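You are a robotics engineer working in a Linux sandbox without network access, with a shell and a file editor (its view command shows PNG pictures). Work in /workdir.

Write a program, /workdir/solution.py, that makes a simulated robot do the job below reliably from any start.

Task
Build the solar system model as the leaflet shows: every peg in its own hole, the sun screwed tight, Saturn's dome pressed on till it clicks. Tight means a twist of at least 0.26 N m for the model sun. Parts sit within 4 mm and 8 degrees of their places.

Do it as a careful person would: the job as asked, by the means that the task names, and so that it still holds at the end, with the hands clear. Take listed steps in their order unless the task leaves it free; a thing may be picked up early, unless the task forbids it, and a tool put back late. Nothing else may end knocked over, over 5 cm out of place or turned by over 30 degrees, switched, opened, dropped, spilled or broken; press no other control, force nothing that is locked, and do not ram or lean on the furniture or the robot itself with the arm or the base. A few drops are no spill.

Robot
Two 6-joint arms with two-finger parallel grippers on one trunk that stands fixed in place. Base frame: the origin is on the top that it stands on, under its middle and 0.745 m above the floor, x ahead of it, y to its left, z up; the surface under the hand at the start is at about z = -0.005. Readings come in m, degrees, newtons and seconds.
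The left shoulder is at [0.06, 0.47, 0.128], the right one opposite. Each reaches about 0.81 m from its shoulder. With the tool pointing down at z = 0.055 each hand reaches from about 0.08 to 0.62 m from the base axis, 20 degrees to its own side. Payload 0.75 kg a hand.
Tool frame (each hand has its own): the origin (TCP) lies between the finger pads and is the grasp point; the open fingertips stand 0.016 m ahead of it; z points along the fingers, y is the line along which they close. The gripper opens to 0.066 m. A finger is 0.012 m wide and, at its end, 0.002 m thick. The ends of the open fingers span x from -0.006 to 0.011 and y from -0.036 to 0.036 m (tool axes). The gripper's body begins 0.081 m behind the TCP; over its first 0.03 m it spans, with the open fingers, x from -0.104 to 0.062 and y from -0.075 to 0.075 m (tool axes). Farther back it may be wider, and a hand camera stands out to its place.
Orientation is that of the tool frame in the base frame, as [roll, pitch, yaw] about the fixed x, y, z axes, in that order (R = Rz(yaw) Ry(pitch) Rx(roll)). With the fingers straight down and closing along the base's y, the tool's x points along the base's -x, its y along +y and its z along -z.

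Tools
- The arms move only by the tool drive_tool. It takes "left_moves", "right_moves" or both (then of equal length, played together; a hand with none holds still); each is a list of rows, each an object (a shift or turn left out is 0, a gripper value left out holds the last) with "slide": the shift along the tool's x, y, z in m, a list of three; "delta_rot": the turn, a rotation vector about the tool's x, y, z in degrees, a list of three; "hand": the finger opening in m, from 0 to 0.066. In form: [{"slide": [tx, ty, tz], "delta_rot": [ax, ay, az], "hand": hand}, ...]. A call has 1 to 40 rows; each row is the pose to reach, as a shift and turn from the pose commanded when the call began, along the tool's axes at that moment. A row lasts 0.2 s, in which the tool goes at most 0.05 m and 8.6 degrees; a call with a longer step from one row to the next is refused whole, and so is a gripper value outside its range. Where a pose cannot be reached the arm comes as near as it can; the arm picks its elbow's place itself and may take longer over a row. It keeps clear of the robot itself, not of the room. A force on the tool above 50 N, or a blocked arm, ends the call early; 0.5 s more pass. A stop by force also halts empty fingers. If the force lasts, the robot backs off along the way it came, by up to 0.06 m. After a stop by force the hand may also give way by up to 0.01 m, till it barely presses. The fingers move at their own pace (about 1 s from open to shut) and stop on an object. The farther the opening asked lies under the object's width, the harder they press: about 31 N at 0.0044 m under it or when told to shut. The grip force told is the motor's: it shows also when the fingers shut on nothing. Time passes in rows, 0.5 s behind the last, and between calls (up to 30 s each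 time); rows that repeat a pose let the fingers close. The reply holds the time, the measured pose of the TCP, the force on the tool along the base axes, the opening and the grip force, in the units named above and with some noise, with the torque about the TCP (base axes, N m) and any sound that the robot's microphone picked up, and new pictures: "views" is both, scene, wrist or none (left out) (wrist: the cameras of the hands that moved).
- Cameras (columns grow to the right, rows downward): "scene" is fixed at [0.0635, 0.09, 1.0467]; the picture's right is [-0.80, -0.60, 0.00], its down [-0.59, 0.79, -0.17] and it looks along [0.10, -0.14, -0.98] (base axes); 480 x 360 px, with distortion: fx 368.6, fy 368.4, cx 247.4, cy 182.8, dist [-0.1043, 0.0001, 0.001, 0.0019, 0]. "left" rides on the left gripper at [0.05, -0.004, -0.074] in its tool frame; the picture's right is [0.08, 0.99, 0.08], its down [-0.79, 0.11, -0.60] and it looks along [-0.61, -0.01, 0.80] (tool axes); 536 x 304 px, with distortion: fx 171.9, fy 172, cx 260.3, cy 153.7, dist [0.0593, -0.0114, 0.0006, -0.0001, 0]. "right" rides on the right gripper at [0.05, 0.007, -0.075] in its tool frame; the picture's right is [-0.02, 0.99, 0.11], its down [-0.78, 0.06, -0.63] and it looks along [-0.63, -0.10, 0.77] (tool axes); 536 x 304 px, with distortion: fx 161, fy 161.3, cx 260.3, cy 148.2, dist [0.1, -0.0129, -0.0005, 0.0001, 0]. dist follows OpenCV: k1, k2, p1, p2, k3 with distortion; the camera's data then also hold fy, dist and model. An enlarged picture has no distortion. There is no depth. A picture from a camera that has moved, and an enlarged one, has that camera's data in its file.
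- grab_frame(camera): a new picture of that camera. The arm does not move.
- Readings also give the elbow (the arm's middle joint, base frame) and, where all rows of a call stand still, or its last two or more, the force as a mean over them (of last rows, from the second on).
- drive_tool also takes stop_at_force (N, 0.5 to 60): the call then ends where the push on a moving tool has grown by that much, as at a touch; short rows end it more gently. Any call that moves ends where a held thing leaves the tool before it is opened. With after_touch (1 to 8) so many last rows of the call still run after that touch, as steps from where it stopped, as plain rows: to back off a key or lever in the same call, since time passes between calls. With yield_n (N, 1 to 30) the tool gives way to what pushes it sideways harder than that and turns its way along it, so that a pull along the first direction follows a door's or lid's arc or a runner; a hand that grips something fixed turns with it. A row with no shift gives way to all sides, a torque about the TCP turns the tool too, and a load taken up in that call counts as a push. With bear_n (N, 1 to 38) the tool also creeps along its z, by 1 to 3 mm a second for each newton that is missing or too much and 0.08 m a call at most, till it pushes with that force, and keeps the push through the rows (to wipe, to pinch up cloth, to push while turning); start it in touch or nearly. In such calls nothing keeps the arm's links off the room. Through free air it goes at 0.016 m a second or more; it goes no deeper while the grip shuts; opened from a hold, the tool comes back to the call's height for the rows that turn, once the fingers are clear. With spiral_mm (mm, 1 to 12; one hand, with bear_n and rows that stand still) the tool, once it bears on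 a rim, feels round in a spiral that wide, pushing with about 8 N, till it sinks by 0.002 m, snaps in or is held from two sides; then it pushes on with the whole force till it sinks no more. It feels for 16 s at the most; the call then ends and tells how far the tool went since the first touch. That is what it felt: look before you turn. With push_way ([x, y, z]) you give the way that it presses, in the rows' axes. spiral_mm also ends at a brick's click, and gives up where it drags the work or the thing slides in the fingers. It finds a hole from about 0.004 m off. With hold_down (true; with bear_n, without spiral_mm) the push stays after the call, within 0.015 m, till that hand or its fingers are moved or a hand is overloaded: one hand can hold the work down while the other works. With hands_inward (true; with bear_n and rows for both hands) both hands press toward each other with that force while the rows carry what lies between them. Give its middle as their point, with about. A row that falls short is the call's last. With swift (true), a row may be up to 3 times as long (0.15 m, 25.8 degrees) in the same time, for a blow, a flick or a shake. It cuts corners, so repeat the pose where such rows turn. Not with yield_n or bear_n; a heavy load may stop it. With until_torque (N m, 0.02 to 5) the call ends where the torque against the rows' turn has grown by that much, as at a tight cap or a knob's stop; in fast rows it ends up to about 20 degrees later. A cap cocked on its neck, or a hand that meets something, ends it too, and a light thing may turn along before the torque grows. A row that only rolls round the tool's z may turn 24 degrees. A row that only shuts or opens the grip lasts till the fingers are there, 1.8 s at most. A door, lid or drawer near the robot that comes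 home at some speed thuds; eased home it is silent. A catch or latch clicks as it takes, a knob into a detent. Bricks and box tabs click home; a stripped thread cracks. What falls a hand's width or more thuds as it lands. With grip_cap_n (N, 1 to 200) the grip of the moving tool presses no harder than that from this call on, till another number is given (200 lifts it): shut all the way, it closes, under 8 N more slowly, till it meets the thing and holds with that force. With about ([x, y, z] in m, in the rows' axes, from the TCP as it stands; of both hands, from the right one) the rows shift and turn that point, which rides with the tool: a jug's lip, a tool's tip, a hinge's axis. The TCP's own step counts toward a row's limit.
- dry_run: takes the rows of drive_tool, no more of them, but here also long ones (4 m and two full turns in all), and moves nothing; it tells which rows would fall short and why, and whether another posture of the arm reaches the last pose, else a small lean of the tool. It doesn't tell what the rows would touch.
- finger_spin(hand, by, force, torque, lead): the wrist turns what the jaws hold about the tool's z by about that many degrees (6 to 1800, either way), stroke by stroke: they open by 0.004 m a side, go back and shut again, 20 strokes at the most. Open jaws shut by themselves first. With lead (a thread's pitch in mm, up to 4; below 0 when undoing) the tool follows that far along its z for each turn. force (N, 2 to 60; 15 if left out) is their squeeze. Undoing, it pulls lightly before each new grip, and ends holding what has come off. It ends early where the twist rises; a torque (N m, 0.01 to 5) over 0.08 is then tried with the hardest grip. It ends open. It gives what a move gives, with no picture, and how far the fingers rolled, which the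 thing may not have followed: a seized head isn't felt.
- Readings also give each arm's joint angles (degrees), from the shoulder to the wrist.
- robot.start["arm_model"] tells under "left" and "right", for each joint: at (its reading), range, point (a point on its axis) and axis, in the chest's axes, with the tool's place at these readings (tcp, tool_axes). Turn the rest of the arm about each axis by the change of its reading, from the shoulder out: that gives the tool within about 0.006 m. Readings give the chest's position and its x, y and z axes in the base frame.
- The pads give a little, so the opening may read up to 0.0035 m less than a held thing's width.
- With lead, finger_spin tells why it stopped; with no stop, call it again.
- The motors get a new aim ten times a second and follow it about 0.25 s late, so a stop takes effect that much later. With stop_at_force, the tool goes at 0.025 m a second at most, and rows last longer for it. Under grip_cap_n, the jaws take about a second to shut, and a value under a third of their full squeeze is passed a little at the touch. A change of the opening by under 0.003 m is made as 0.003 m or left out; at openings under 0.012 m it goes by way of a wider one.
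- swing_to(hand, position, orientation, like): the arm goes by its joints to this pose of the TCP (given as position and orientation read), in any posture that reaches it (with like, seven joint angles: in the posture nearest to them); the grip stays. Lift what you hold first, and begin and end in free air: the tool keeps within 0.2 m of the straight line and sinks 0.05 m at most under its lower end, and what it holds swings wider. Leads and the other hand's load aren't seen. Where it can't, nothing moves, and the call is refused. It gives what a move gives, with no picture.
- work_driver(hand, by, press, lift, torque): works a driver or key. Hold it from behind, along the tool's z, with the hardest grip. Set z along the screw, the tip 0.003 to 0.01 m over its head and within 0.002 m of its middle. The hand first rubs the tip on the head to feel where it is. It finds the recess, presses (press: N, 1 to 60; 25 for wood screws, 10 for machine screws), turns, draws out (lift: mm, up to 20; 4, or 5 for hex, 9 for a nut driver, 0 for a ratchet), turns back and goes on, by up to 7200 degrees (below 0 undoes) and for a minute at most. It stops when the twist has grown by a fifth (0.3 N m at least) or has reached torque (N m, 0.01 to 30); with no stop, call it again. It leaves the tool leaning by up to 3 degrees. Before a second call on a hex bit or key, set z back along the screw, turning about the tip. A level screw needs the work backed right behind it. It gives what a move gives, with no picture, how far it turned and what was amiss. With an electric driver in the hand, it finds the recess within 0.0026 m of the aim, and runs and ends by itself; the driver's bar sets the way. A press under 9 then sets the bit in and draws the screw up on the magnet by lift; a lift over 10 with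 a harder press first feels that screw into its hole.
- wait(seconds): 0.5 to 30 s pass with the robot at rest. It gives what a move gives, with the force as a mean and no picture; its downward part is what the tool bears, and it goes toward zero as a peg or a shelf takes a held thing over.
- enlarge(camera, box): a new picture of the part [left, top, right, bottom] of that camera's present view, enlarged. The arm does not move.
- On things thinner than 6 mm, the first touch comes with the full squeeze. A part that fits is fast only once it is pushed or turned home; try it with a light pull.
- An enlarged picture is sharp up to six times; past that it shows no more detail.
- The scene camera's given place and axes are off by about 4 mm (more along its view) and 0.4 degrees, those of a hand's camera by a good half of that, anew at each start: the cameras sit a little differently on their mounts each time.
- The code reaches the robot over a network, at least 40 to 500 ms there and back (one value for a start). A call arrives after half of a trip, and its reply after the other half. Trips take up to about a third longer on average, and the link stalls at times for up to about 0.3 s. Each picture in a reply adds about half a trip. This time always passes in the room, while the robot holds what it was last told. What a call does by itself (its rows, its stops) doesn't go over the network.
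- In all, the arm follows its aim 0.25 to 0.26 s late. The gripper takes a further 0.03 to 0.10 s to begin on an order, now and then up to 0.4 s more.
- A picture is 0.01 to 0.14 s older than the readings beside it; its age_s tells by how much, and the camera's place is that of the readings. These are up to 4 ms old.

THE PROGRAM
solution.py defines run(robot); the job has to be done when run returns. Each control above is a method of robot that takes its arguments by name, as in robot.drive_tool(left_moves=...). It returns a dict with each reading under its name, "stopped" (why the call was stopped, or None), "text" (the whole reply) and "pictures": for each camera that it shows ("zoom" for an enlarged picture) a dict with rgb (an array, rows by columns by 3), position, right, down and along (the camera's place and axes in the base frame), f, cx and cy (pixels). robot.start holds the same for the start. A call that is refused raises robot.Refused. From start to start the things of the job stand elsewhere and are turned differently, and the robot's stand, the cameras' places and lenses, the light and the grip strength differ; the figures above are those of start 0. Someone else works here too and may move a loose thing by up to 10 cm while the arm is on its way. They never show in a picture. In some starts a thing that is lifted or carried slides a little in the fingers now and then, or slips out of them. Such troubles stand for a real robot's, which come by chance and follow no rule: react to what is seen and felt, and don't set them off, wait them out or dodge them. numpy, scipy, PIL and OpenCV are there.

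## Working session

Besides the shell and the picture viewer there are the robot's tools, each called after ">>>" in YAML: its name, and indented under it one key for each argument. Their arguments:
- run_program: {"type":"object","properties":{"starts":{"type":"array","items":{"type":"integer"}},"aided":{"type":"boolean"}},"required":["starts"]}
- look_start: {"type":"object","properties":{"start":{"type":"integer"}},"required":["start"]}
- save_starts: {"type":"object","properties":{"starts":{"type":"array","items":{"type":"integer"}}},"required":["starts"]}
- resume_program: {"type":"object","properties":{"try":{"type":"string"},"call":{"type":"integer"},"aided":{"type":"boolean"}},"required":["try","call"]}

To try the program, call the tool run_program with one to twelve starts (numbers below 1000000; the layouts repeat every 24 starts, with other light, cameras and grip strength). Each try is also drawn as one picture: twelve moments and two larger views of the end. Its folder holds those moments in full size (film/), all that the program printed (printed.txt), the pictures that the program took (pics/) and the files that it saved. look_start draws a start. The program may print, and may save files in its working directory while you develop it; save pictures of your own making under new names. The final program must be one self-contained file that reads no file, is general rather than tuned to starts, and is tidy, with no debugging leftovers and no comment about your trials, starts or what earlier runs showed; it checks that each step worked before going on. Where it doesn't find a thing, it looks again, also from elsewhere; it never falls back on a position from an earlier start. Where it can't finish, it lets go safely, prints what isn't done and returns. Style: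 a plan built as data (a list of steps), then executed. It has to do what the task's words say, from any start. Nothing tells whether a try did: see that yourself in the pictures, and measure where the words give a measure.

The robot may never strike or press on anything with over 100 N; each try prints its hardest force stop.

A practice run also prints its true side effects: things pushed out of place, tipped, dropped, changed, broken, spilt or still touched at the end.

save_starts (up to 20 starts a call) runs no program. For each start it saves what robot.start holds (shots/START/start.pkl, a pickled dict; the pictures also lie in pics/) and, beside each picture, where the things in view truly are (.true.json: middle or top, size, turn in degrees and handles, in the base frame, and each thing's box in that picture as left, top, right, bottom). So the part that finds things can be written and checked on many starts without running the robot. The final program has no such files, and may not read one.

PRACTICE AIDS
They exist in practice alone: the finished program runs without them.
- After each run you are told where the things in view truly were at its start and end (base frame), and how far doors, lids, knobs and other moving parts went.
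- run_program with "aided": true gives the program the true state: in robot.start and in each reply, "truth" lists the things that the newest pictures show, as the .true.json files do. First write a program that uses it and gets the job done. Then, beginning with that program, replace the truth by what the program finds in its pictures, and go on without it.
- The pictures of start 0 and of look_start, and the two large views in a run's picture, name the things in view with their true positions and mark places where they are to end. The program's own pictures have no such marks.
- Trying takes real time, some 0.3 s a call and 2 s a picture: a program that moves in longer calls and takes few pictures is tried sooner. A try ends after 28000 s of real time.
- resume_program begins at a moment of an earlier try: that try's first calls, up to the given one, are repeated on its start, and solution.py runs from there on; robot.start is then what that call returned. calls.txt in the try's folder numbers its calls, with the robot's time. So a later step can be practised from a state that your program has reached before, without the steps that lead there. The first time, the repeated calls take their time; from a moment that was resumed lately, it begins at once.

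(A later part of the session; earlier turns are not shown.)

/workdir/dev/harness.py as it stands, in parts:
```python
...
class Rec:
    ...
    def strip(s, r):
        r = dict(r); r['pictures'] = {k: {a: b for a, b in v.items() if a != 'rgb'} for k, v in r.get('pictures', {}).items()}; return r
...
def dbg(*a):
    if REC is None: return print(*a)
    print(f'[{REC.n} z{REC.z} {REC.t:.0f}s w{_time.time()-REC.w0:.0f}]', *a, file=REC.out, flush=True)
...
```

>>> run_program:
  starts: [72,73,74,76,81,83]

```text
start 72: the program ran to its end; ended at 1452 s after 1177 calls; force stops 0; side effects: none; picture: runs/018_start72/film.png
truly, at the start (base frame, m): model mercury middle [0.19, -0.337, 0.026], turned 104.0 degrees; model venus middle [0.37, 0.319, 0.022], turned -45.0 degrees; model earth middle [0.111, -0.192, 0.023], turned -79.0 degrees; model mars middle [0.457, 0.118, 0.021], turned 122.0 degrees; model jupiter middle [0.338, 0.204, 0.035], turned 69.0 degrees; saturn bowl middle [0.307, -0.221, 0.03], turned -39.0 degrees; model uranus middle [0.175, 0.168, 0.025], turned -103.0 degrees; model neptune middle [0.438, 0.28, 0.025], turned 164.0 degrees; saturn ring middle [0.301, -0.314, 0.014], turned 70.0 degrees; model sun middle [0.386, -0.261, 0.03], turned 131.0 degrees; saturn dome middle [0.381, -0.316, 0.024], turned -91.0 degrees; orbit disc middle [0.312, -0.06, 0.016], turned -91.0 degrees; cream work board middle [0.312, -0.06, 0.007], turned -91.0 degrees; pink t-shirt middle [0.331, -0.535, 0.027], its own corners (two of the hem, then the upper outer ends) [[0.334, -0.614, -0.003], [0.327, -0.542, -0.004], [0.431, -0.488, -0.004], [0.253, -0.588, -0.004]], the middle of its top edge [0.356, -0.452, 0.0], 20% lying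 open; solar system leaflet middle [0.581, -0.066, 0.128], turned -91.0 degrees
truly, at the end (base frame, m): model mercury middle [0.272, -0.045, 0.03], turned 176.0 degrees; model venus middle [0.286, -0.105, 0.033], turned -32.0 degrees; model earth middle [0.293, -0.004, 0.033], turned 59.0 degrees; model mars middle [0.247, -0.083, 0.032], turned 98.0 degrees; model jupiter middle [0.364, -0.002, 0.04], turned -11.0 degrees; saturn bowl middle [0.372, -0.123, 0.034], turned -133.0 degrees; model uranus middle [0.303, -0.154, 0.036], turned -66.0 degrees; model neptune middle [0.412, -0.054, 0.035], turned 62.0 degrees; saturn ring middle [0.372, -0.123, 0.055], turned -139.0 degrees; model sun middle [0.312, -0.061, 0.048], turned -142.0 degrees; saturn dome middle [0.372, -0.123, 0.067], turned 89.0 degrees; pink t-shirt middle [0.331, -0.535, 0.027], its own corners (two of the hem, then the upper outer ends) [[0.334, -0.614, -0.003], [0.327, -0.542, -0.004], [0.431, -0.488, -0.004], [0.253, -0.588, -0.004]], the middle of its top edge [0.356, -0.452, 0.0], 20% lying open; orbit disc middle [0.312, -0.061, 0.016], turned -91.0 degrees
Trouble: the mercury is not where it was
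Trouble: the dome does not go into its place
The model is built.

start 73: the program ran to its end; ended at 872 s after 789 calls; force stops 0; side effects: none; picture: runs/018_start73/film.png
truly, at the start (base frame, m): model mercury middle [0.134, -0.288, 0.016], turned -13.0 degrees; model venus middle [0.435, 0.228, -0.001], turned 86.0 degrees; model earth middle [0.108, -0.087, 0.019], turned -102.0 degrees; model mars middle [0.317, 0.333, 0.017], turned -170.0 degrees; model jupiter middle [0.238, 0.276, 0.031], turned 153.0 degrees; saturn bowl middle [0.354, -0.188, 0.025], turned 124.0 degrees; model uranus middle [0.104, 0.006, 0.021], turned -32.0 degrees; model neptune middle [0.3, 0.195, 0.026], turned 148.0 degrees; model moon middle [0.183, 0.272, 0.021], turned 129.0 degrees; saturn ring middle [0.32, -0.26, 0.01], turned 110.0 degrees; model sun middle [0.417, -0.194, 0.018], turned 163.0 degrees; saturn dome middle [0.398, -0.253, 0.02], turned -85.0 degrees; orbit disc middle [0.301, -0.012, 0.012], turned -85.0 degrees; cream work board middle [0.301, -0.012, 0.004], turned -85.0 degrees; solar system leaflet middle [0.565, -0.04, 0.124], turned -84.0 degrees; pink t-shirt middle [0.376, -0.482, 0.023], its own corners (two of the hem, then the upper outer ends) [[0.389, -0.56, -0.007], [0.373, -0.489, -0.007], [0.47, -0.423, -0.007], [0.305, -0.543, -0.007]], the middle of its top edge [0.391, -0.396, -0.003], 20% lying open
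truly, at the end (base frame, m): model mercury middle [0.134, -0.288, 0.016], turned -13.0 degrees; model venus middle [0.435, 0.228, -0.001], turned 86.0 degrees; model earth middle [0.108, -0.087, 0.019], turned -102.0 degrees; model mars middle [0.317, 0.333, 0.017], turned -170.0 degrees; model jupiter middle [0.238, 0.276, 0.031], turned 153.0 degrees; saturn bowl middle [0.354, -0.188, 0.025], turned 124.0 degrees; model uranus middle [0.104, 0.006, 0.021], turned -32.0 degrees; model neptune middle [0.3, 0.194, 0.026], turned 148.0 degrees; model moon middle [0.183, 0.272, 0.021], turned 129.0 degrees; saturn ring middle [0.32, -0.261, 0.01], turned 110.0 degrees; model sun middle [0.301, -0.013, 0.044], turned 51.0 degrees; saturn dome middle [0.398, -0.253, 0.02], turned -85.0 degrees; pink t-shirt middle [0.376, -0.482, 0.023], its own corners (two of the hem, then the upper outer ends) [[0.389, -0.56, -0.007], [0.373, -0.489, -0.007], [0.47, -0.423, -0.007], [0.305, -0.543, -0.007]], the middle of its top edge [0.391, -0.396, -0.003], 20% lying open
Trouble: the sun is not where it was
Trouble: the venus did not show from nearby
Trouble: the venus did not show from nearby
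Trouble: the venus is nowhere to be seen
Trouble: the hands cannot get at the venus
Trouble: the hands cannot get at the venus
Not done: fit venus, fit mercury, fit mars, fit moon, fit earth, fit neptune, fit uranus, fit jupiter, fit bowl, fit ring, fit dome, click dome, review model

start 74: the program ran to its end; ended at 1762 s after 1369 calls; force stops 0; side effects: none; picture: runs/018_start74/film.png
truly, at the start (base frame, m): model mercury middle [0.067, -0.033, 0.023], turned 110.0 degrees; model venus middle [0.418, 0.307, 0.032], turned 101.0 degrees; model earth middle [0.18, -0.097, 0.027], turned 128.0 degrees; model mars middle [0.341, 0.359, 0.009], turned -132.0 degrees; model jupiter middle [0.487, 0.413, 0.034], turned 23.0 degrees; saturn bowl middle [0.325, -0.151, 0.034], turned 52.0 degrees; model uranus middle [0.138, 0.163, 0.029], turned 129.0 degrees; model neptune middle [0.458, 0.345, 0.035], turned -43.0 degrees; model moon middle [0.25, 0.304, 0.029], turned 102.0 degrees; saturn ring middle [0.317, -0.231, 0.017], turned -113.0 degrees; model sun middle [0.391, -0.137, 0.033], turned 148.0 degrees; saturn dome middle [0.4, -0.239, 0.028], turned -96.0 degrees; orbit disc middle [0.35, 0.037, 0.019], turned -96.0 degrees; cream work board middle [0.35, 0.037, 0.01], turned -96.0 degrees; solar system leaflet middle [0.617, 0.003, 0.13], turned -94.0 degrees; pink t-shirt middle [0.329, -0.439, 0.029], its own corners (two of the hem, then the upper outer ends) [[0.325, -0.518, -0.001], [0.324, -0.445, -0.002], [0.432, -0.4, -0.002], [0.247, -0.485, -0.002]], the middle of its top edge [0.361, -0.358, 0.002], 20% lying open
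truly, at the end (base frame, m): model mercury middle [0.31, 0.06, 0.034], turned -61.0 degrees; model venus middle [0.318, -0.004, 0.037], turned 84.0 degrees; model earth middle [0.336, 0.101, 0.038], turned 159.0 degrees; model mars middle [0.28, 0.022, 0.036], turned -36.0 degrees; model jupiter middle [0.411, 0.097, 0.045], turned -47.0 degrees; saturn bowl middle [0.409, -0.031, 0.039], turned -1.0 degrees; model uranus middle [0.332, -0.057, 0.04], turned -129.0 degrees; model neptune middle [0.457, 0.037, 0.04], turned -14.0 degrees; model moon middle [0.301, 0.118, 0.034], turned 177.0 degrees; saturn ring middle [0.41, -0.03, 0.06], turned -4.0 degrees; model sun middle [0.351, 0.04, 0.053], turned 80.0 degrees; saturn dome middle [0.41, -0.03, 0.073], turned 172.0 degrees; pink t-shirt middle [0.329, -0.439, 0.029], its own corners (two of the hem, then the upper outer ends) [[0.325, -0.518, -0.001], [0.324, -0.445, -0.002], [0.432, -0.4, -0.002], [0.247, -0.485, -0.002]], the middle of its top edge [0.361, -0.358, 0.002], 20% lying open
Trouble: the jupiter is not where it was
Trouble: the jupiter is not where it was
Trouble: the dome does not go into its place
The model is built.

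start 76: the program ran to its end; ended at 2031 s after 1722 calls; force stops 0; side effects: none; picture: runs/018_start76/film.png
truly, at the start (base frame, m): model mercury middle [0.161, -0.286, 0.023], turned 160.0 degrees; model venus middle [0.343, 0.201, 0.031], turned -51.0 degrees; model earth middle [0.173, -0.219, 0.026], turned 177.0 degrees; model mars middle [0.296, 0.3, 0.024], turned -174.0 degrees; model jupiter middle [0.307, -0.209, 0.039], turned 28.0 degrees; saturn bowl middle [0.449, 0.154, 0.033], turned -48.0 degrees; model uranus middle [0.129, 0.024, 0.029], turned -75.0 degrees; model neptune middle [0.455, 0.224, 0.034], turned 54.0 degrees; model moon middle [0.203, 0.197, 0.028], turned 173.0 degrees; saturn ring middle [0.303, -0.303, 0.017], turned 73.0 degrees; model sun middle [0.372, -0.25, 0.033], turned 160.0 degrees; saturn dome middle [0.384, -0.306, 0.027], turned -92.0 degrees; orbit disc middle [0.316, -0.045, 0.019], turned -92.0 degrees; cream work board middle [0.316, -0.045, 0.01], turned -92.0 degrees; solar system leaflet middle [0.586, -0.029, 0.131], turned -92.0 degrees; pink t-shirt middle [0.332, -0.521, 0.03], its own corners (two of the hem, then the upper outer ends) [[0.334, -0.6, -0.001], [0.328, -0.527, -0.001], [0.432, -0.474, -0.001], [0.253, -0.573, -0.001]], the middle of its top edge [0.357, -0.438, 0.003], 20% lying open
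truly, at the end (base frame, m): model mercury middle [0.276, -0.029, 0.034], turned -23.0 degrees; model venus middle [0.289, -0.09, 0.036], turned -17.0 degrees; model earth middle [0.298, 0.013, 0.037], turned 124.0 degrees; model mars middle [0.249, -0.068, 0.035], turned -118.0 degrees; model jupiter middle [0.37, 0.014, 0.044], turned -24.0 degrees; saturn bowl middle [0.376, -0.109, 0.038], turned -122.0 degrees; model uranus middle [0.305, -0.14, 0.039], turned -96.0 degrees; model neptune middle [0.418, -0.04, 0.039], turned 80.0 degrees; model moon middle [0.263, 0.025, 0.033], turned -71.0 degrees; saturn ring middle [0.375, -0.109, 0.059], turned -26.0 degrees; model sun middle [0.317, -0.046, 0.052], turned -113.0 degrees; saturn dome middle [0.376, -0.109, 0.071], turned -92.0 degrees; pink t-shirt middle [0.332, -0.521, 0.03], its own corners (two of the hem, then the upper outer ends) [[0.334, -0.6, -0.001], [0.328, -0.527, -0.001], [0.432, -0.474, -0.001], [0.253, -0.573, -0.001]], the middle of its top edge [0.357, -0.438, 0.003], 20% lying open
Trouble: the dome does not go into its place
Trouble: the dome is out of its place
Trouble: the dome is nowhere to be seen
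Trouble: the dome is nowhere to be seen
Trouble: the dome is nowhere to be seen
Trouble: the dome is nowhere to be seen
Not done: fit dome, click dome, review model

start 81: the program ran to its end; ended at 2101 s after 1615 calls; force stops 0; side effects: none; picture: runs/018_start81/film.png
truly, at the start (base frame, m): model mercury middle [0.205, -0.249, 0.023], turned 103.0 degrees; model venus middle [0.286, 0.186, 0.025], turned -97.0 degrees; model earth middle [0.167, -0.284, 0.02], turned -55.0 degrees; model mars middle [0.388, 0.153, 0.024], turned 107.0 degrees; model jupiter middle [0.255, 0.124, 0.033], turned -126.0 degrees; saturn bowl middle [0.297, -0.187, 0.027], turned -66.0 degrees; model uranus middle [0.165, 0.117, 0.028], turned -112.0 degrees; model neptune middle [0.357, 0.178, 0.028], turned -113.0 degrees; model moon middle [0.155, 0.279, 0.001], turned -2.0 degrees; saturn ring middle [0.311, -0.284, 0.011], turned 77.0 degrees; model sun middle [0.432, -0.198, 0.018], turned 1.0 degrees; saturn dome middle [0.391, -0.276, 0.021], turned -85.0 degrees; orbit disc middle [0.291, -0.026, 0.013], turned -85.0 degrees; cream work board middle [0.291, -0.026, 0.005], turned -85.0 degrees; pink t-shirt middle [0.366, -0.496, 0.024], its own corners (two of the hem, then the upper outer ends) [[0.378, -0.575, -0.006], [0.363, -0.504, -0.007], [0.459, -0.438, -0.007], [0.295, -0.558, -0.007]], the middle of its top edge [0.38, -0.411, -0.003], 20% lying open; solar system leaflet middle [0.561, -0.018, 0.125], turned -82.0 degrees
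truly, at the end (base frame, m): model mercury middle [0.252, -0.012, 0.028], turned -77.0 degrees; model venus middle [0.272, -0.071, 0.03], turned -66.0 degrees; model earth middle [0.268, 0.032, 0.031], turned -103.0 degrees; model mars middle [0.23, -0.054, 0.029], turned 71.0 degrees; model jupiter middle [0.34, 0.041, 0.038], turned -88.0 degrees; saturn bowl middle [0.362, -0.079, 0.032], turned -119.0 degrees; model uranus middle [0.294, -0.118, 0.033], turned -84.0 degrees; model neptune middle [0.394, -0.006, 0.033], turned 171.0 degrees; model moon middle [0.233, 0.04, 0.027], turned -109.0 degrees; saturn ring middle [0.363, -0.078, 0.052], turned -27.0 degrees; model sun middle [0.294, -0.024, 0.046], turned -5.0 degrees; saturn dome middle [0.363, -0.078, 0.065], turned 101.0 degrees; pink t-shirt middle [0.366, -0.496, 0.024], its own corners (two of the hem, then the upper outer ends) [[0.378, -0.575, -0.006], [0.363, -0.504, -0.007], [0.459, -0.438, -0.007], [0.295, -0.558, -0.007]], the middle of its top edge [0.38, -0.411, -0.003], 20% lying open
Trouble: the dome does not go into its place
Trouble: the dome is out of its place
Trouble: the dome is nowhere to be seen
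Trouble: the dome is nowhere to be seen
Trouble: the dome is nowhere to be seen
Trouble: the dome is nowhere to be seen
Not done: fit dome, click dome, review model

start 83: the program ran to its end; ended at 1288 s after 999 calls; force stops 0; side effects: none; picture: runs/018_start83/film.png
truly, at the start (base frame, m): model mercury middle [0.227, -0.198, 0.031], turned 63.0 degrees; model venus middle [0.346, 0.325, 0.033], turned -60.0 degrees; model earth middle [0.153, 0.023, 0.028], turned -14.0 degrees; model mars middle [0.45, 0.346, 0.026], turned -82.0 degrees; model jupiter middle [0.454, 0.219, 0.041], turned -141.0 degrees; saturn bowl middle [0.332, -0.179, 0.035], turned 57.0 degrees; model uranus middle [0.317, 0.203, 0.036], turned 170.0 degrees; model neptune middle [0.396, 0.311, 0.036], turned 64.0 degrees; model moon middle [0.153, -0.05, 0.024], turned -128.0 degrees; saturn ring middle [0.318, -0.238, 0.019], turned 88.0 degrees; model sun middle [0.403, -0.137, 0.035], turned -59.0 degrees; saturn dome middle [0.4, -0.242, 0.029], turned -93.0 degrees; orbit disc middle [0.337, 0.023, 0.021], turned -93.0 degrees; cream work board middle [0.337, 0.023, 0.012], turned -93.0 degrees; solar system leaflet middle [0.601, 0.009, 0.132], turned -93.0 degrees; pink t-shirt middle [0.342, -0.453, 0.031], its own corners (two of the hem, then the upper outer ends) [[0.343, -0.532, 0.001], [0.338, -0.459, 0.001], [0.443, -0.409, 0.0], [0.263, -0.503, 0.0]], the middle of its top edge [0.369, -0.37, 0.004], 20% lying open
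truly, at the end (base frame, m): model mercury middle [0.295, 0.047, 0.035], turned -81.0 degrees; model venus middle [0.306, -0.016, 0.038], turned -81.0 degrees; model earth middle [0.319, 0.088, 0.039], turned 9.0 degrees; model mars middle [0.267, 0.009, 0.037], turned -170.0 degrees; model jupiter middle [0.393, 0.084, 0.046], turned -176.0 degrees; saturn bowl middle [0.393, -0.039, 0.04], turned 8.0 degrees; model uranus middle [0.32, -0.066, 0.041], turned -124.0 degrees; model neptune middle [0.439, 0.029, 0.04], turned -34.0 degrees; model moon middle [0.285, 0.103, 0.035], turned -105.0 degrees; saturn ring middle [0.394, -0.038, 0.06], turned -100.0 degrees; model sun middle [0.336, 0.028, 0.054], turned 160.0 degrees; saturn dome middle [0.393, -0.039, 0.073], turned -131.0 degrees; pink t-shirt middle [0.342, -0.453, 0.031], its own corners (two of the hem, then the upper outer ends) [[0.343, -0.532, 0.001], [0.338, -0.459, 0.001], [0.443, -0.409, 0.0], [0.263, -0.503, 0.0]], the middle of its top edge [0.369, -0.37, 0.004], 20% lying open
Trouble: the dome does not go into its place
Trouble: the dome did not click
The model is built.
```

```bash
cd /workdir; cat > dev/d.sh <<'E'
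#!/bin/sh
# d.sh RUN_START from to [exclude]
sed 's/ z[0-9]* [0-9]*s w[0-9]*//' /workdir/runs/$(echo $1 | sed 's/_/_start/')/dbg.txt | sed -n "/$2/,/$3/p" | grep -v "${4:-twist\|travel\|down \|carry cost\|  disc }" | sed 's/  */ /g; s/\[ /[/g; s/ \]/]/g' | cut -c1-${W:-150}
E
chmod +x dev/d.sh; dev/d.sh 018_83 "STEP fit dome" "] end" | head -90; tail -qn1 runs/018*/dbg.txt
```

```text
[745] STEP fit dome
[745] MOVE dome to dome right cost 1.2 direct 1.2 tilt 8 axis in tool [-0.1392 -0. -0.9903] [2. 0. 8.]
[749] see dome [-0.1 0.1 0.1] foot [-0.1 0.1 0.1] tilt 0.2 match 0.85
[755] shut 0.0304 0.0327 [2.1, 1.7, 4.1]
[757] load [2.5 -0.2 6.9] moved [0. -0.2 -1.4] foot [-0. -0.2 -1.4] match 0.77 0.0304
[763] see ring [-0.7 0.5 -0.6] foot [-0.7 0.4 -0.6] tilt 0.4 match 0.96
[764] load [2.3 0. 7.8] moved [-0.2 0.2 0.9] foot [-0.2 0.2 0.9] match 0.75 0.0304
[771] in 0 [0. 1.2 -0.4] of 4.9 [-0.1, 2.3, 4.5]
[775] see ring [-0.1 0.1 0.] foot [-0.1 0.1 0.] tilt 0.3 match 0.96
[776] load [3. 0.2 7.2] moved [0.7 0.2 -0.6] foot [0.7 0.2 -0.6] match 0.75 0.0304
[783] in 1 [0.6 2. 0.] of 4.9 [1.4, 1.4, 8.4]
[787] see ring [0. -0.3 -0.1] foot [0. -0.3 -0.1] tilt 0.4 match 0.96
[788] load [2.9 -0.1 6.9] moved [-0.1 -0.3 -0.3] foot [-0.1 -0.3 -0.3] match 0.73 0.0304
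[794] in 2 [1.4 1.8 1.4] of 4.9 [1.5, 2.3, 5.5]
[798] see ring [-0.2 -0.1 0.] foot [-0.2 -0.1 0.] tilt 0.5 match 0.95
[799] load [3. 0. 7.1] moved [0.1 0.1 0.2] foot [0.1 0.1 0.2] match 0.7 0.0304
[806] in 3 [0.2 1.2 0.1] of 4.9 [2.3, 3.5, 10.0]
[810] see ring [0.2 0. 0.] foot [0.2 0. 0.] tilt 0.2 match 0.96
[811] load [2.9 0.1 6.7] moved [-0.1 0. -0.4] foot [-0.1 0. -0.4] match 0.75 0.0304
[819] >> drive_tool None | the right tool went since the first touch: [-0.0011, -0.0043, -0.0002]
[819] spiral [0.1 -1.6 -0.1] [0.7, 3.0, 7.8]
[819] in 4 [0.1 -1.6 -0.1] of 4.9 [0.7, 3.0, 7.8]
[824] see ring [0.1 -0.1 -0.1] foot [0.1 -0.1 -0.1] tilt 0.3 match 0.96
[825] load [2.7 0.1 6.8] moved [-0.2 0. 0.1] foot [-0.2 0. 0.1] match 0.72 0.0304
[832] >> drive_tool None | the right tool went since the first touch: [0.0004, 0.0005, 0.0]
[832] spiral [1. 1.6 0.3] [-5.5, -8.0, 5.2]
[832] in 5 [1. 1.6 0.3] of 4.9 [-5.5, -8.0, 5.2]
[837] see ring [0.1 -0.1 0.1] foot [0.1 -0.1 0.1] tilt 0.4 match 0.96
[838] load [3. 0. 6.4] moved [0.3 -0.1 -0.4] foot [0.3 -0. -0.4] match 0.58 0.0304
[845] >> drive_tool None | the right tool went since the first touch: [0.0021, 0.0024, -0.0011]
[845] spiral [3.4 5.3 0.1] [-3.2, -5.3, 6.1]
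[845] in 6 [3.4 5.3 0.1] of 4.9 [-3.2, -5.3, 6.1]
[850] see ring [0. 1. 0.1] foot [0. 1. 0.1] tilt 0.5 match 0.96
[851] load [3. 0.1 6.3] moved [0. 0.1 -0.1] foot [0.3 0.1 -0.1] match 0.71 0.0304
[858] >> drive_tool None | the right tool went since the first touch: [-0.0013, -0.0028, -0.0003]
[858] spiral [-0.3 -1.2 1.2] [4.0, 5.6, 8.6]
[858] in 7 [-0.3 -1.2 1.2] of 4.9 [4.0, 5.6, 8.6]
[860] TROUBLE the dome does not go into its place
[864] load [3.2 -0.1 6.7] moved [0.2 -0.1 0.4] foot [0.3 -0.1 0.4] match 0.72 0.0304
[872] STEP fit dome
[904] found dome[123, -154, 7] t0 m0.58
[904] MOVE dome to dome right cost 2.4 direct 2.4 tilt 16 axis in tool [-0.2756 0. -0.9613] [2. 0. 12.]
[906] see dome [1. -0.7 -3.9] foot [1.1 -0.7 -3.9] tilt 0.2 match 0.84
[912] shut 0.0304 0.0327 [-3.2, -1.4, 13.0]
[914] load [1.8 0. 14.1] moved [0.4 0. -0.4] foot [0.4 0.1 -0.4] match 0.75 0.0304
[920] see ring [0.1 -0.5 -0.1] foot [0.1 -0.5 -0.1] tilt 0.3 match 0.95
[921] load [1.6 0.3 14.2] moved [-0.1 0.3 0.1] foot [-0.1 0.3 0.1] match 0.7 0.0304
[928] in 0 [3.2 3.8 0.9] of 4.9 [3.4, 4.3, 9.5]
[932] see ring [0.7 -1.7 0.2] foot [0.6 -1.6 0.2] tilt 2.3 match 0.94
[933] load [1.5 -0.2 14.3] moved [-0.2 -0.5 0.1] foot [-0.2 -0.5 0.1] match 0.68 0.0304
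[940] in 1 [0.3 -0. -4.2] of 4.9 [-0.8, -1.5, 4.3]
[945] see dome [0.2 -0.1 0.8] foot [0.2 -0.1 0.8] tilt 2.3 match 0.78
[945] STEP click dome
[947] see dome [-0.5 0.2 0.4] foot [-0.5 0.2 0.4] tilt 2.3 match 0.83
[956] press 8 [0.6 0.5 -0.6] [2.8, 3.8, 12.0] 
[957] press 12 [0.4 -2.9 -1.] [2.3, 1.5, 17.4] 
[958] press 16 [-1.7 -5.9 -1.4] [0.8, 2.1, 20.0] 
[959] press 20 [-3.2 -9.6 -2.5] [2.9, 5.2, 24.5] 
[962] TROUBLE the dome did not click
[962] STEP click dome
[964] see dome [-1. 1.7 -0.4] foot [-0.9 1.6 -0.4] tilt 0.4 match 0.81
[973] press 8 [0.3 -0.1 -0.4] [0.1, 0.2, 12.0] 
[974] press 12 [-0.5 -2.5 -0.6] [0.1, 0.0, 16.8] 
[975] press 16 [-2.4 -6. -1.4] [-1.2, -1.9, 20.9] 
[976] >> drive_tool None | heard: snap
[976] press 20 [-5. -9.9 -2.7] [-1.6, -1.5, 23.5] snap
[979] STEP review model
[998] review sun [0.1 -0.1 -7.3] 0.87
[998] review venus [0.1 -0.3 -1.2] 0.86
[998] review mercury [-0.2 -0.1 -1.2] 0.76
[998] review mars [-0. 0.8 -0.1] 0.72
[998] review moon [-0.6 -0.4 -0.5] 0.64
[998] review earth [-0. 0.1 -1.2] 0.8
[998] review neptune [0.3 -0.2 -1.4] 0.77
[998] review uranus [-0. -0.1 -1.] 0.81
[998] review jupiter [2. -2. -1.4] 0.57
[998] review ring [0.7 -0.7 -1.2] 0.79
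[998] review dome [-0.4 -0.1 -1.7] 0.79
[999] end
[1177 z523 1452s w1905] end
[789 z546 872s w1042] end
[1369 z677 1762s w2215] end
[1722 z937 2030s w2519] end
[1615 z922 2101s w2404] end
[999 z337 1288s w1841] end
```

```bash
cd /workdir && cat > dev/st.py <<'E'
import sys,re,glob,numpy as np
np.set_printoptions(precision=2,suppress=True)
E={}
for f in sorted(glob.glob('/workdir/runs/'+sys.argv[1]+'*/dbg.txt')):
    o=[f.split('/')[-2][9:]]
    for l in open(f):
        last=l; l=l.split('] ',1)[-1].strip()
        if l.startswith('MOVE'):
            w=l.split(); o.append(w[1][:3]+('>'+w[3][:3] if w[3]!=w[1] else '')+(f'({float(w[6]):.0f})' if float(w[6])>6 else '')+':')
        elif l.startswith('in '): o[-1]+='x'
        elif l.startswith('TROUBLE'): o.append('!')
        elif l.startswith('tight') and l.split()[1]!='0': o.append('T'+l.split()[1])
        elif l.startswith('press ') and 'snap' in l: o.append('snap'+l.split()[1])
        elif l.startswith('down'):
            n=[float(x) for x in re.findall(r'-?\d+\.?\d*',l)]; E.setdefault(n[0],[]).append(n[1:4])
    print(*o,last.split(']')[0])
if len(sys.argv)>2:
  for g in (18,13,8,3,15,10,5,0): e=np.array(E[g]); print(g,len(e),e.mean(0),e.std(0),abs(e).max(0))
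E
python3 dev/st.py 018 1
```

```text
72 sun:x T0.62 ven:x mer(35): ! mer:x mar:x moo:x ear:xx nep:x ura:x jup:x bow:x rin:x dom:xxxxxxxx ! dom(7):x snap16 [1177 z523 1452s w1905
73 sun(7):x ! T0.66 ! ! ! ven(113): ! ven(113): ! [789 z546 872s w1042
74 sun:x T1.03 ven:x mer:x mar(7):x moo:x ear:xxxx nep:x ura:xx jup: ! jup: ! jup:x bow:xxxx rin:x dom:xxxxxxxx ! dom(18):x [1369 z677 1762s w2215
76 sun:x T1.02 ven:x mer:x mar:x moo:x ear:x nep:xx ura:xx jup:xxxx bow:xxxxx rin:xx dom:xxxxxxxx ! dom(6):x snap20 ! ! ! ! ! [1722 z937 2030s w2519
81 sun:x T0.9 ven:x mer:x mar:x moo(7):xx ear:x nep:x ura:x jup:x bow:x rin:x dom:xxxxxxxx ! dom:x snap8 ! ! ! ! ! [1615 z922 2101s w2404
83 sun:x T0.6 ven:xx mer:x mar:x moo:x ear:x nep:xx ura:x jup:xxx bow:x rin:x dom:xxxxxxxx ! dom:xx ! snap20 [999 z337 1288s w1841
18 135 [-0.17 -0.11 -1.16] [0.78 0.91 2.37] [2.3 2.7 9.4]
13 135 [-0.05 -0.08 -0.4 ] [0.64 0.79 1.81] [1.9 3.1 6.3]
8 135 [ 0.12 -0.05  0.14] [0.59 0.64 1.53] [1.6 1.8 7.6]
3 135 [ 0.11 -0.01  0.62] [0.57 0.61 1.34] [2.  2.3 6.6]
15 91 [-0.07  0.   -0.02] [0.6  0.62 1.34] [1.8 1.4 7.5]
10 91 [ 0.06  0.03 -0.03] [0.51 0.63 0.89] [1.2 3.  3.2]
5 91 [-0.01  0.25 -0.1 ] [0.51 0.58 0.87] [1.3 1.9 3.2]
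0 91 [ 0.13 -0.06  0.09] [0.49 0.57 0.62] [1.2 1.7 2.2]
```

```bash
cd /workdir && W=110 dev/d.sh 018_74 "STEP fit earth" "STEP fit nep" "travel\|carry" | sed 's/down //'; W=110 dev/d.sh 018_76 "STEP fit jup" "STEP fit ring" "travel\|carry\|down 1[0358]\|down [58]" | sed 's/down //'
```

```text
[495] STEP fit earth
[495] MOVE earth to earth left cost 1.5 direct 1.5 tilt 16 axis in tool [-0.2756 0. -0.9613] [2. 0. 8.]
[499] see earth [0.4 -0.1 -0.] foot [0.4 -0.4 -0.] tilt 0.3 match 0.88
[501] 15.0 [-1. -0.4 1.9] [0.1, 0.8, 2.1] [1 0 1 0 0 1]
[502] 10.0 [0.3 0.5 -1.6] [-0.8, 4.2, 0.9] [1 0 1 0 0 1]
[503] 5.0 [0.3 1.4 -2.8] [-1.4, 8.0, 1.1] [1 0 1 0 0 1]
[504] 0.0 [0.3 1. -1.7] [-0.5, 5.4, 1.0] [1 0 1 0 0 1]
[505] shut 0.0224 0.0236 [-1.2, 5.6, 0.3]
[507] load [0.8 0.1 6.] moved [0. 0.1 -0.6] foot [0. -1.2 -0.6] match 0.82 0.0224
[511] disc [-0. 0. -0.3] [-0.01 0.05 -0.04]
[512] load [1.3 0.4 5.8] moved [0.5 0.2 -0.2] foot [0.3 0.2 -0.1] match 0.8 0.0224
[514] 18.0 [1.3 0.3 1.1] [0.7, 1.1, 2.2] [1 0 0 0 0 1]
[515] 13.0 [0.6 0.8 -0.5] [0.6, -0.5, 2.5] [1 0 0 0 0 1]
[516] 8.0 [0.9 -0.6 -0.2] [0.4, 0.3, 2.1] [1 0 0 0 0 1]
[517] 3.0 [-1.3 -1.7 0.4] [-0.9, -0.3, 2.8] [1 0 0 0 0 1]
[518] -2.0 [-0.6 -1.9 2.3] [-1.2, 1.6, 6.3] [1 0 0 0 0 1]
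[519] -6.0 [1.1 -3.1 6.7] [-0.9, 1.4, 9.4] [1 0 0 0 0 1]
[519] in 0 [1.1 -3.1 0.7] of 13.9 [-0.9, 1.4, 9.4]
[521] disc [0.1 -0.1 -0.] [0. 0.06 -0.03]
[522] load [1. 0.3 5.3] moved [-0.3 -0. -0.5] foot [1.7 -0.1 -1.1] match 0.76 0.0224
[524] 18.0 [-0.8 0.5 0.1] [-0.2, -1.0, 2.2] [1 0 0 0 0 1]
[525] 13.0 [-0.4 -0.8 -0.2] [1.8, -0.7, 2.5] [1 0 0 0 0 1]
[526] 8.0 [0.3 -0.4 0.1] [1.3, 0.3, 2.4] [1 0 0 0 0 1]
[527] 3.0 [0.2 0.2 -0.1] [0.4, 0.1, 1.8] [1 0 0 0 0 1]
[528] -2.0 [1. -1.1 2.2] [-0.6, 1.0, 7.7] [1 0 0 0 0 1]
[528] in 1 [1. -1.1 0.2] of 13.9 [-0.6, 1.0, 7.7]
[530] disc [0.1 -0.1 -0.1] [-0.03 0.03 0.03]
[531] load [1. 0.3 5.2] moved [0. -0.1 -0.1] foot [0.8 -0. -0.4] match 0.81 0.0224
[533] 18.0 [0.4 0.3 0.1] [1.3, -0.3, 2.7] [1 0 0 0 0 0]
[534] 13.0 [0.2 0.3 -0.5] [0.9, 0.1, 1.7] [1 0 0 0 0 0]
[535] 8.0 [-0.6 0.4 -0.4] [0.5, 0.4, 1.6] [1 0 0 0 0 0]
[536] 3.0 [0.4 -0.2 0.1] [0.6, -0.7, 0.9] [1 0 0 0 0 0]
[537] -2.0 [1.6 -1.2 3.] [-0.6, 0.5, 6.3] [1 0 0 0 0 0]
[537] in 2 [2.5 -2. 1.] of 13.9 [-0.6, 0.5, 6.3]
[539] disc [-0. 0. 0.] [0.01 0.06 -0.05]
[540] load [1.2 0.2 5.4] moved [0.2 -0.1 0.2] foot [0.3 -0.1 0.1] match 0.8 0.0224
[542] 18.0 [-0.8 -0.9 -1.5] [-0.2, -0.7, 2.0] [1 0 0 0 0 0]
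[543] 13.0 [-0.8 -1.1 0.7] [0.8, 0.9, 2.2] [1 0 0 0 0 0]
[544] 8.0 [-0.2 -0.4 1.2] [-0.1, -0.3, 2.6] [1 0 0 0 0 0]
[545] 3.0 [-0. -0. 1.] [0.7, -0.1, 2.3] [1 0 0 0 0 0]
[546] -2.0 [0.4 -0.3 1.5] [1.0, 0.1, 2.7] [1 0 0 0 0 0]
[547] -6.0 [0.7 -0.2 0.3] [-0.7, -0.6, 2.9] [1 0 0 0 0 0]
[548] -10.0 [0.4 -0.2 1.1] [0.9, -0.3, 1.6] [1 0 0 0 0 0]
[549] -14.0 [0.9 -0.1 1.] [0.6, -0.6, 2.7] [1 0 0 0 0 0]
[550] -18.0 [1.3 -0.6 4.] [-1.8, 2.3, 10.7] [1 0 0 0 0 0]
[550] in 3 [0.4 0.2 -14.] of 13.9 [-1.8, 2.3, 10.7]
[554] disc [0.1 -0.1 0.] [-0. 0.08 0.05]
[555] see earth [-0.3 0.5 -0.3] foot [-0.2 0.4 -0.3] tilt 0.2 match 0.84
[555] STEP fit neptune
[604] STEP fit jupiter
[604] MOVE jupiter to jupiter right cost 1.4 direct 1.4 tilt 16 axis in tool [-0.2756 0. -0.9613] [2. 0. 8.]
[608] see jupiter [-0.2 -0.6 0.1] foot [-0.2 -0.8 0.1] tilt 0.5 match 0.56
[613] 0.0 [0.8 0.8 -0.2] [1.0, 0.0, 2.2] [0 0 0 0 0 1]
[614] shut 0.0386 0.0398 [1.6, -0.1, 6.2]
[616] load [1.8 -0.5 6.1] moved [-0.7 -0.5 -1.6] foot [-1.3 -0.5 -1.4] match 0.75 0.0386
[620] disc [-0.3 0.1 -0.1] [-0.09 0.06 0.01]
[621] load [2.8 0.3 7.] moved [1. 0.8 0.9] foot [0.9 0.8 0.9] match 0.71 0.0386
[626] 3.0 [0.1 -0.4 0.4] [0.4, 2.6, 1.6] [1 0 0 0 0 1]
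[627] -2.0 [0.5 0.5 2.9] [-0.4, 0.0, 2.0] [1 0 0 0 0 1]
[628] -6.0 [0.7 0.9 4.9] [0.4, -0.2, 4.6] [1 0 0 0 0 1]
[629] -10.0 [1.4 2.3 9.] [-0.2, 2.0, 10.2] [1 0 0 0 0 1]
[629] in 0 [1.4 2.3 -1.] of 13.4 [-0.2, 2.0, 10.2]
[631] disc [0.4 0. -0.2] [-0.01 0.07 0.06]
[632] load [2.3 -0.1 6.4] moved [-0.4 -0.4 -0.6] foot [1.2 -0.5 -1.1] match 0.76 0.0386
[637] 3.0 [0.7 0.7 2.6] [2.9, 4.2, 1.3] [1 0 0 0 0 1]
[638] -2.0 [0.8 0.9 4.] [1.6, 1.3, 1.0] [1 0 0 0 0 1]
[639] -6.0 [1. 1. 6.2] [1.3, 2.5, 1.5] [1 0 0 0 0 1]
[640] -10.0 [1.7 2.4 10.2] [0.4, 0.6, 3.7] [1 0 0 0 0 1]
[641] -14.0 [2.8 3.9 14.3] [0.9, 1.1, 8.3] [1 0 0 0 0 1]
[641] in 1 [2.8 3.9 0.3] of 13.4 [0.9, 1.1, 8.3]
[643] disc [-0.1 0.4 -0.1] [-0.01 0.13 0.02]
[644] load [2.1 0.1 6.3] moved [-0.2 0.2 -0.] foot [-0. 0.2 -0.1] match 0.76 0.0386
[649] 3.0 [-0.3 -1.1 1.5] [2.3, 2.3, 1.2] [1 0 0 0 0 1]
[650] -2.0 [0.9 0.2 5.6] [0.7, -1.1, 2.7] [1 0 0 0 0 1]
[651] -6.0 [1.5 1.2 6.2] [1.5, 0.3, 2.6] [1 0 0 0 0 1]
[652] -10.0 [2.6 2.3 10.3] [1.1, 1.8, 8.2] [1 0 0 0 0 1]
[652] in 2 [3.3 3.3 0.3] of 13.4 [1.1, 1.8, 8.2]
[654] disc [-0.5 -0.3 0.1] [0.03 0.16 0.01]
[655] load [2.4 0.1 6.] moved [0.3 0. -0.3] foot [0.5 0.1 -0.4] match 0.79 0.0386
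[660] 3.0 [-0.1 -0.5 0.6] [-1.1, -2.5, 1.5] [1 0 0 0 0 1]
[661] -2.0 [0.4 0.4 1.7] [-0.5, -1.5, 1.5] [1 0 0 0 0 1]
[662] -6.0 [0.6 0.7 1.8] [1.4, 0.4, 3.5] [1 0 0 0 0 1]
[663] -10.0 [0.7 0.7 1.7] [-0.2, 0.1, 2.1] [1 0 0 0 0 1]
[664] -14.0 [0.9 1.1 1.3] [0.3, 1.1, 1.0] [1 0 0 0 0 1]
[665] -18.0 [0.9 1.2 3.9] [0.5, 0.6, 10.5] [1 0 0 0 0 1]
[665] in 3 [0.2 0.2 -14.1] of 13.4 [0.5, 0.6, 10.5]
[669] disc [0.4 -0. 0.1] [-0.14 0.04 -0.1]
[670] see jupiter [-0.2 -0.1 -0.4] foot [-0.2 -0.1 -0.4] tilt 0.0 match 0.66
[670] STEP fit bowl
[670] MOVE bowl to bowl left cost 4.2 direct 4.2 tilt 32 axis in tool [-0.5299 -0. -0.848] [2. 0. 8.]
[675] see bowl [-2.3 -1.1 0.5] foot [-1.4 -1. 0.5] tilt 1.1 match 0.67
[680] 0.0 [-0.8 0.3 -0.8] [-4.3, 5.1, 0.7] [0 0 1 0 0 1]
[681] shut 0.031 0.0322 [-0.4, 1.3, 1.5]
[683] load [2.4 -0.2 8.1] moved [1.5 -0.2 0.4] foot [2. 0.2 0.1] match 0.76 0.031
[688] NO TRACK
[689] load [4.1 0. 9.5] moved [1.7 0.2 1.4] foot [1.8 0.3 1.3] match 0.84 0.031
[694] 3.0 [0.5 -1.2 1.6] [0.6, -1.7, 2.5] [1 0 0 0 0 1]
[695] -2.0 [0.4 -0.8 1.5] [0.1, -1.8, 2.5] [1 0 0 0 0 1]
[696] -6.0 [1.4 -1.8 3.9] [1.1, -3.0, 5.8] [1 0 0 0 0 1]
[697] -10.0 [2.2 -3.1 7.8] [1.8, -2.1, 8.5] [1 0 0 0 0 1]
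[698] pressed [2. -2.9 -2.1] [1.5, -3.3, 9.1]
[698] in 0 [2. -2.9 -2.1] of 13.4 [1.5, -3.3, 9.1]
[701] NO TRACK
[702] load [2.3 0.3 8.2] moved [-1.8 0.3 -1.3] foot [-1.6 0.2 -1.4] match 0.81 0.031
[707] 3.0 [-0.4 -0.1 -0.4] [3.3, -7.7, 0.3] [1 0 0 0 0 1]
[708] -2.0 [-0. -0.9 2.6] [2.0, -5.5, 2.1] [1 0 0 0 0 1]
[709] -6.0 [0.4 -1.7 5.9] [1.6, -3.8, 0.1] [1 0 0 0 0 1]
[710] -10.0 [1.2 -3.3 10.] [3.6, -7.2, 4.7] [1 0 0 0 0 1]
[710] in 1 [1.2 -3.3 0.] of 13.4 [3.6, -7.2, 4.7]
[713] NO TRACK
[714] load [2.3 0.2 8.3] moved [0. -0.1 0.1] foot [0.3 -0.2 -0.1] match 0.77 0.031
[719] 3.0 [0.3 -0.9 4.3] [2.3, -4.9, 1.0] [1 0 0 0 0 1]
[720] -2.0 [0.7 -1. 6.6] [1.5, -2.9, 1.9] [1 0 0 0 0 1]
[721] -6.0 [1. -1.7 8.9] [0.4, -0.4, 2.6] [1 0 0 0 0 1]
[722] -10.0 [-0.1 -1.5 10.1] [1.0, -1.7, 2.7] [1 0 0 0 0 1]
[723] -14.0 [0.9 -3.2 13.7] [0.2, -0.4, 5.5] [1 0 0 0 0 1]
[723] in 2 [1.5 -4.2 -0.3] of 13.4 [0.2, -0.4, 5.5]
[726] NO TRACK
[727] load [2.1 -0.2 7.8] moved [-0.2 -0.4 -0.5] foot [-0.3 -0.3 -0.4] match 0.78 0.031
[732] 3.0 [2. -0.2 6.] [-0.8, 0.8, 0.7] [1 0 0 0 0 1]
[733] -2.0 [2.3 -0.7 8.1] [-0.2, 0.1, 2.2] [1 0 0 0 0 1]
[734] -6.0 [0.9 -1.9 9.4] [1.1, -1.1, 2.7] [1 0 0 0 0 1]
[735] -10.0 [0.5 -1.6 10.] [0.4, -0.4, 3.0] [1 0 0 0 0 1]
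[736] -14.0 [1.8 -2.4 13.5] [0.5, -1.7, 7.0] [1 0 0 0 0 1]
[736] in 3 [1.1 -1.4 -0.5] of 13.4 [0.5, -1.7, 7.0]
[739] NO TRACK
[740] load [2.3 0.2 7.8] moved [0.2 0.3 -0.] foot [1.4 0.2 -0.8] match 0.79 0.031
[745] 3.0 [0.6 -0.4 2.9] [1.9, -5.3, 0.9] [1 0 0 0 0 1]
[746] -2.0 [1.8 -1.5 7.9] [1.0, -0.7, 2.1] [1 0 0 0 0 1]
[747] -6.0 [1.8 -1.6 8.6] [0.1, -0.4, 3.0] [1 0 0 0 0 1]
[748] -10.0 [2.1 -2. 10.2] [0.5, 1.4, 4.1] [1 0 0 0 0 1]
[749] -14.0 [2.7 -4. 14.2] [0.3, -1.5, 6.3] [1 0 0 0 0 1]
[750] >> drive_tool stopped in row 3 (left hand): it sank and bears again, or is held from two sides; the comm
[750] spiral [-0.1 1.1 -10.9] [1.5, -3.9, 1.3]
[750] in 4 [-0.1 1.1 -10.9] of 13.4 [1.5, -3.9, 1.3]
[754] disc [0.2 0.1 -0.1] [0.05 -0.04 0.15]
[755] see bowl [-0.3 0.8 -0.6] foot [-0.5 0.7 -0.6] tilt 0.3 match 0.74
[755] STEP fit ring
```

```bash
cd /workdir && export OMP_NUM_THREADS=1; python3 dev/joints.py 018_start76 left 684 736 | awk '{print}' | python3 -c "
import sys,re
for l in sys.stdin:
    n=re.findall(r'-?\d+\.?\d*',l); print(n[0],'dc',*n[2:4],'dq',*n[8:10],'u',*n[13:19])"
```

```text
684 dc -3.55 -6.87 dq -3.75 -6.37 u 0.13 -1.58 -1.63 -0.08 0.53 0.39
685 dc 29.15 -48.58 dq 27.46 -47.37 u -0.30 0.11 -2.84 -0.13 0.87 0.39
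686 dc 0.08 8.93 dq 0.78 6.26 u -0.02 -0.59 -0.17 -0.18 -0.48 0.08
690 dc -0.92 0.82 dq 0.10 1.02 u 0.00 -1.61 -0.37 -0.36 -0.52 0.23
691 dc 1.33 0.85 dq 0.07 1.25 u 0.13 -0.36 -0.77 -0.08 0.14 -0.07
692 dc -0.04 0.38 dq 0.29 0.10 u 0.06 -0.69 -0.50 0.13 -0.44 0.06
693 dc -0.01 0.75 dq 0.02 0.95 u 0.08 -0.73 -0.70 0.12 0.12 -0.07
694 dc 0.10 0.61 dq 0.01 0.13 u 0.14 -0.64 -0.23 -0.07 -0.17 0.25
695 dc 0.17 0.70 dq 0.05 0.89 u 0.10 -0.52 -0.41 0.06 -0.04 0.17
696 dc 0.17 0.46 dq 0.03 0.41 u 0.10 -0.38 -0.36 -0.11 0.17 0.26
697 dc 0.18 0.44 dq 0.01 0.13 u 0.12 -0.22 -0.05 -0.17 0.08 0.28
698 dc 0.51 0.13 dq 0.01 -0.05 u 0.13 0.29 0.14 0.27 0.80 -0.05
699 dc -0.60 -10.18 dq 0.06 -8.19 u 0.02 -0.38 -1.85 0.24 0.44 -0.33
703 dc -2.31 7.08 dq -0.53 5.74 u -0.33 -2.15 -0.51 0.08 -0.14 -0.17
704 dc 0.91 0.87 dq -0.01 0.95 u 0.11 -1.23 -0.60 -0.11 -0.03 0.27
705 dc -0.36 0.62 dq 0.02 -0.04 u 0.07 -1.61 0.06 0.10 -0.69 -0.02
706 dc -0.06 0.92 dq -0.02 1.41 u 0.13 -1.64 -0.44 -0.20 0.01 0.26
707 dc 0.09 0.57 dq -0.03 0.30 u 0.11 -1.52 -0.17 0.03 -0.41 0.18
708 dc 0.18 0.62 dq -0.01 0.51 u 0.07 -1.33 -0.07 0.23 -0.41 0.03
709 dc 0.18 0.44 dq 0.05 0.11 u 0.10 -1.20 0.26 0.18 -0.63 -0.25
710 dc 0.19 0.42 dq -0.02 0.20 u 0.11 -1.00 0.47 0.12 -0.55 0.16
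711 dc -0.32 -9.86 dq 0.07 -8.15 u -0.31 -1.38 -1.24 0.05 0.16 -0.28
715 dc -1.36 5.86 dq -0.64 5.35 u 0.07 -2.10 -0.73 0.07 0.27 -0.28
716 dc 0.55 0.59 dq -0.04 0.18 u 0.05 -1.51 -0.33 -0.12 -0.27 -0.00
717 dc 0.10 0.85 dq -0.00 0.75 u 0.11 -1.41 -0.23 -0.42 -0.49 0.20
718 dc 0.21 0.70 dq 0.08 0.73 u 0.10 -1.28 -0.27 -0.28 -0.29 0.03
719 dc 0.25 0.62 dq -0.12 0.96 u 0.14 -0.90 -0.61 -0.33 0.06 0.31
720 dc 0.33 0.50 dq -0.02 0.64 u 0.08 -0.56 -0.74 -0.20 0.19 0.14
721 dc 0.18 0.44 dq 0.18 0.03 u 0.12 -0.55 -0.34 -0.31 -0.12 0.25
722 dc 0.19 0.42 dq -0.06 0.67 u 0.09 -0.30 -0.60 0.04 -0.10 0.10
723 dc 0.20 0.40 dq 0.05 0.15 u 0.12 -0.15 -0.35 -0.12 0.00 0.32
724 dc -0.63 -9.98 dq 0.16 -7.86 u -0.35 -0.94 -2.48 0.22 0.74 -0.30
728 dc -1.92 6.47 dq -0.71 4.60 u 0.19 -2.16 -0.61 -0.03 0.13 -0.00
729 dc 0.71 0.69 dq -0.04 0.78 u 0.05 -1.40 -0.70 0.21 -0.01 0.07
730 dc 0.07 0.51 dq 0.13 -0.07 u 0.12 -1.46 -0.12 -0.27 -0.31 0.28
731 dc 0.15 0.85 dq -0.04 1.28 u 0.10 -1.27 -0.55 -0.49 -0.01 0.38
732 dc 0.24 0.55 dq -0.05 0.21 u 0.09 -0.98 -0.21 -0.57 -0.30 0.28
733 dc 0.31 0.62 dq 0.09 0.46 u 0.12 -0.76 -0.05 -0.78 -0.37 0.33
734 dc 0.19 0.43 dq 0.18 0.20 u 0.08 -0.75 0.18 -0.13 -0.58 0.05
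735 dc 0.20 0.41 dq 0.05 0.57 u 0.14 -0.60 0.02 -0.30 -0.57 0.33
736 dc 0.21 0.39 dq -0.02 0.28 u 0.05 -0.38 0.13 -0.18 -0.50 0.22
```

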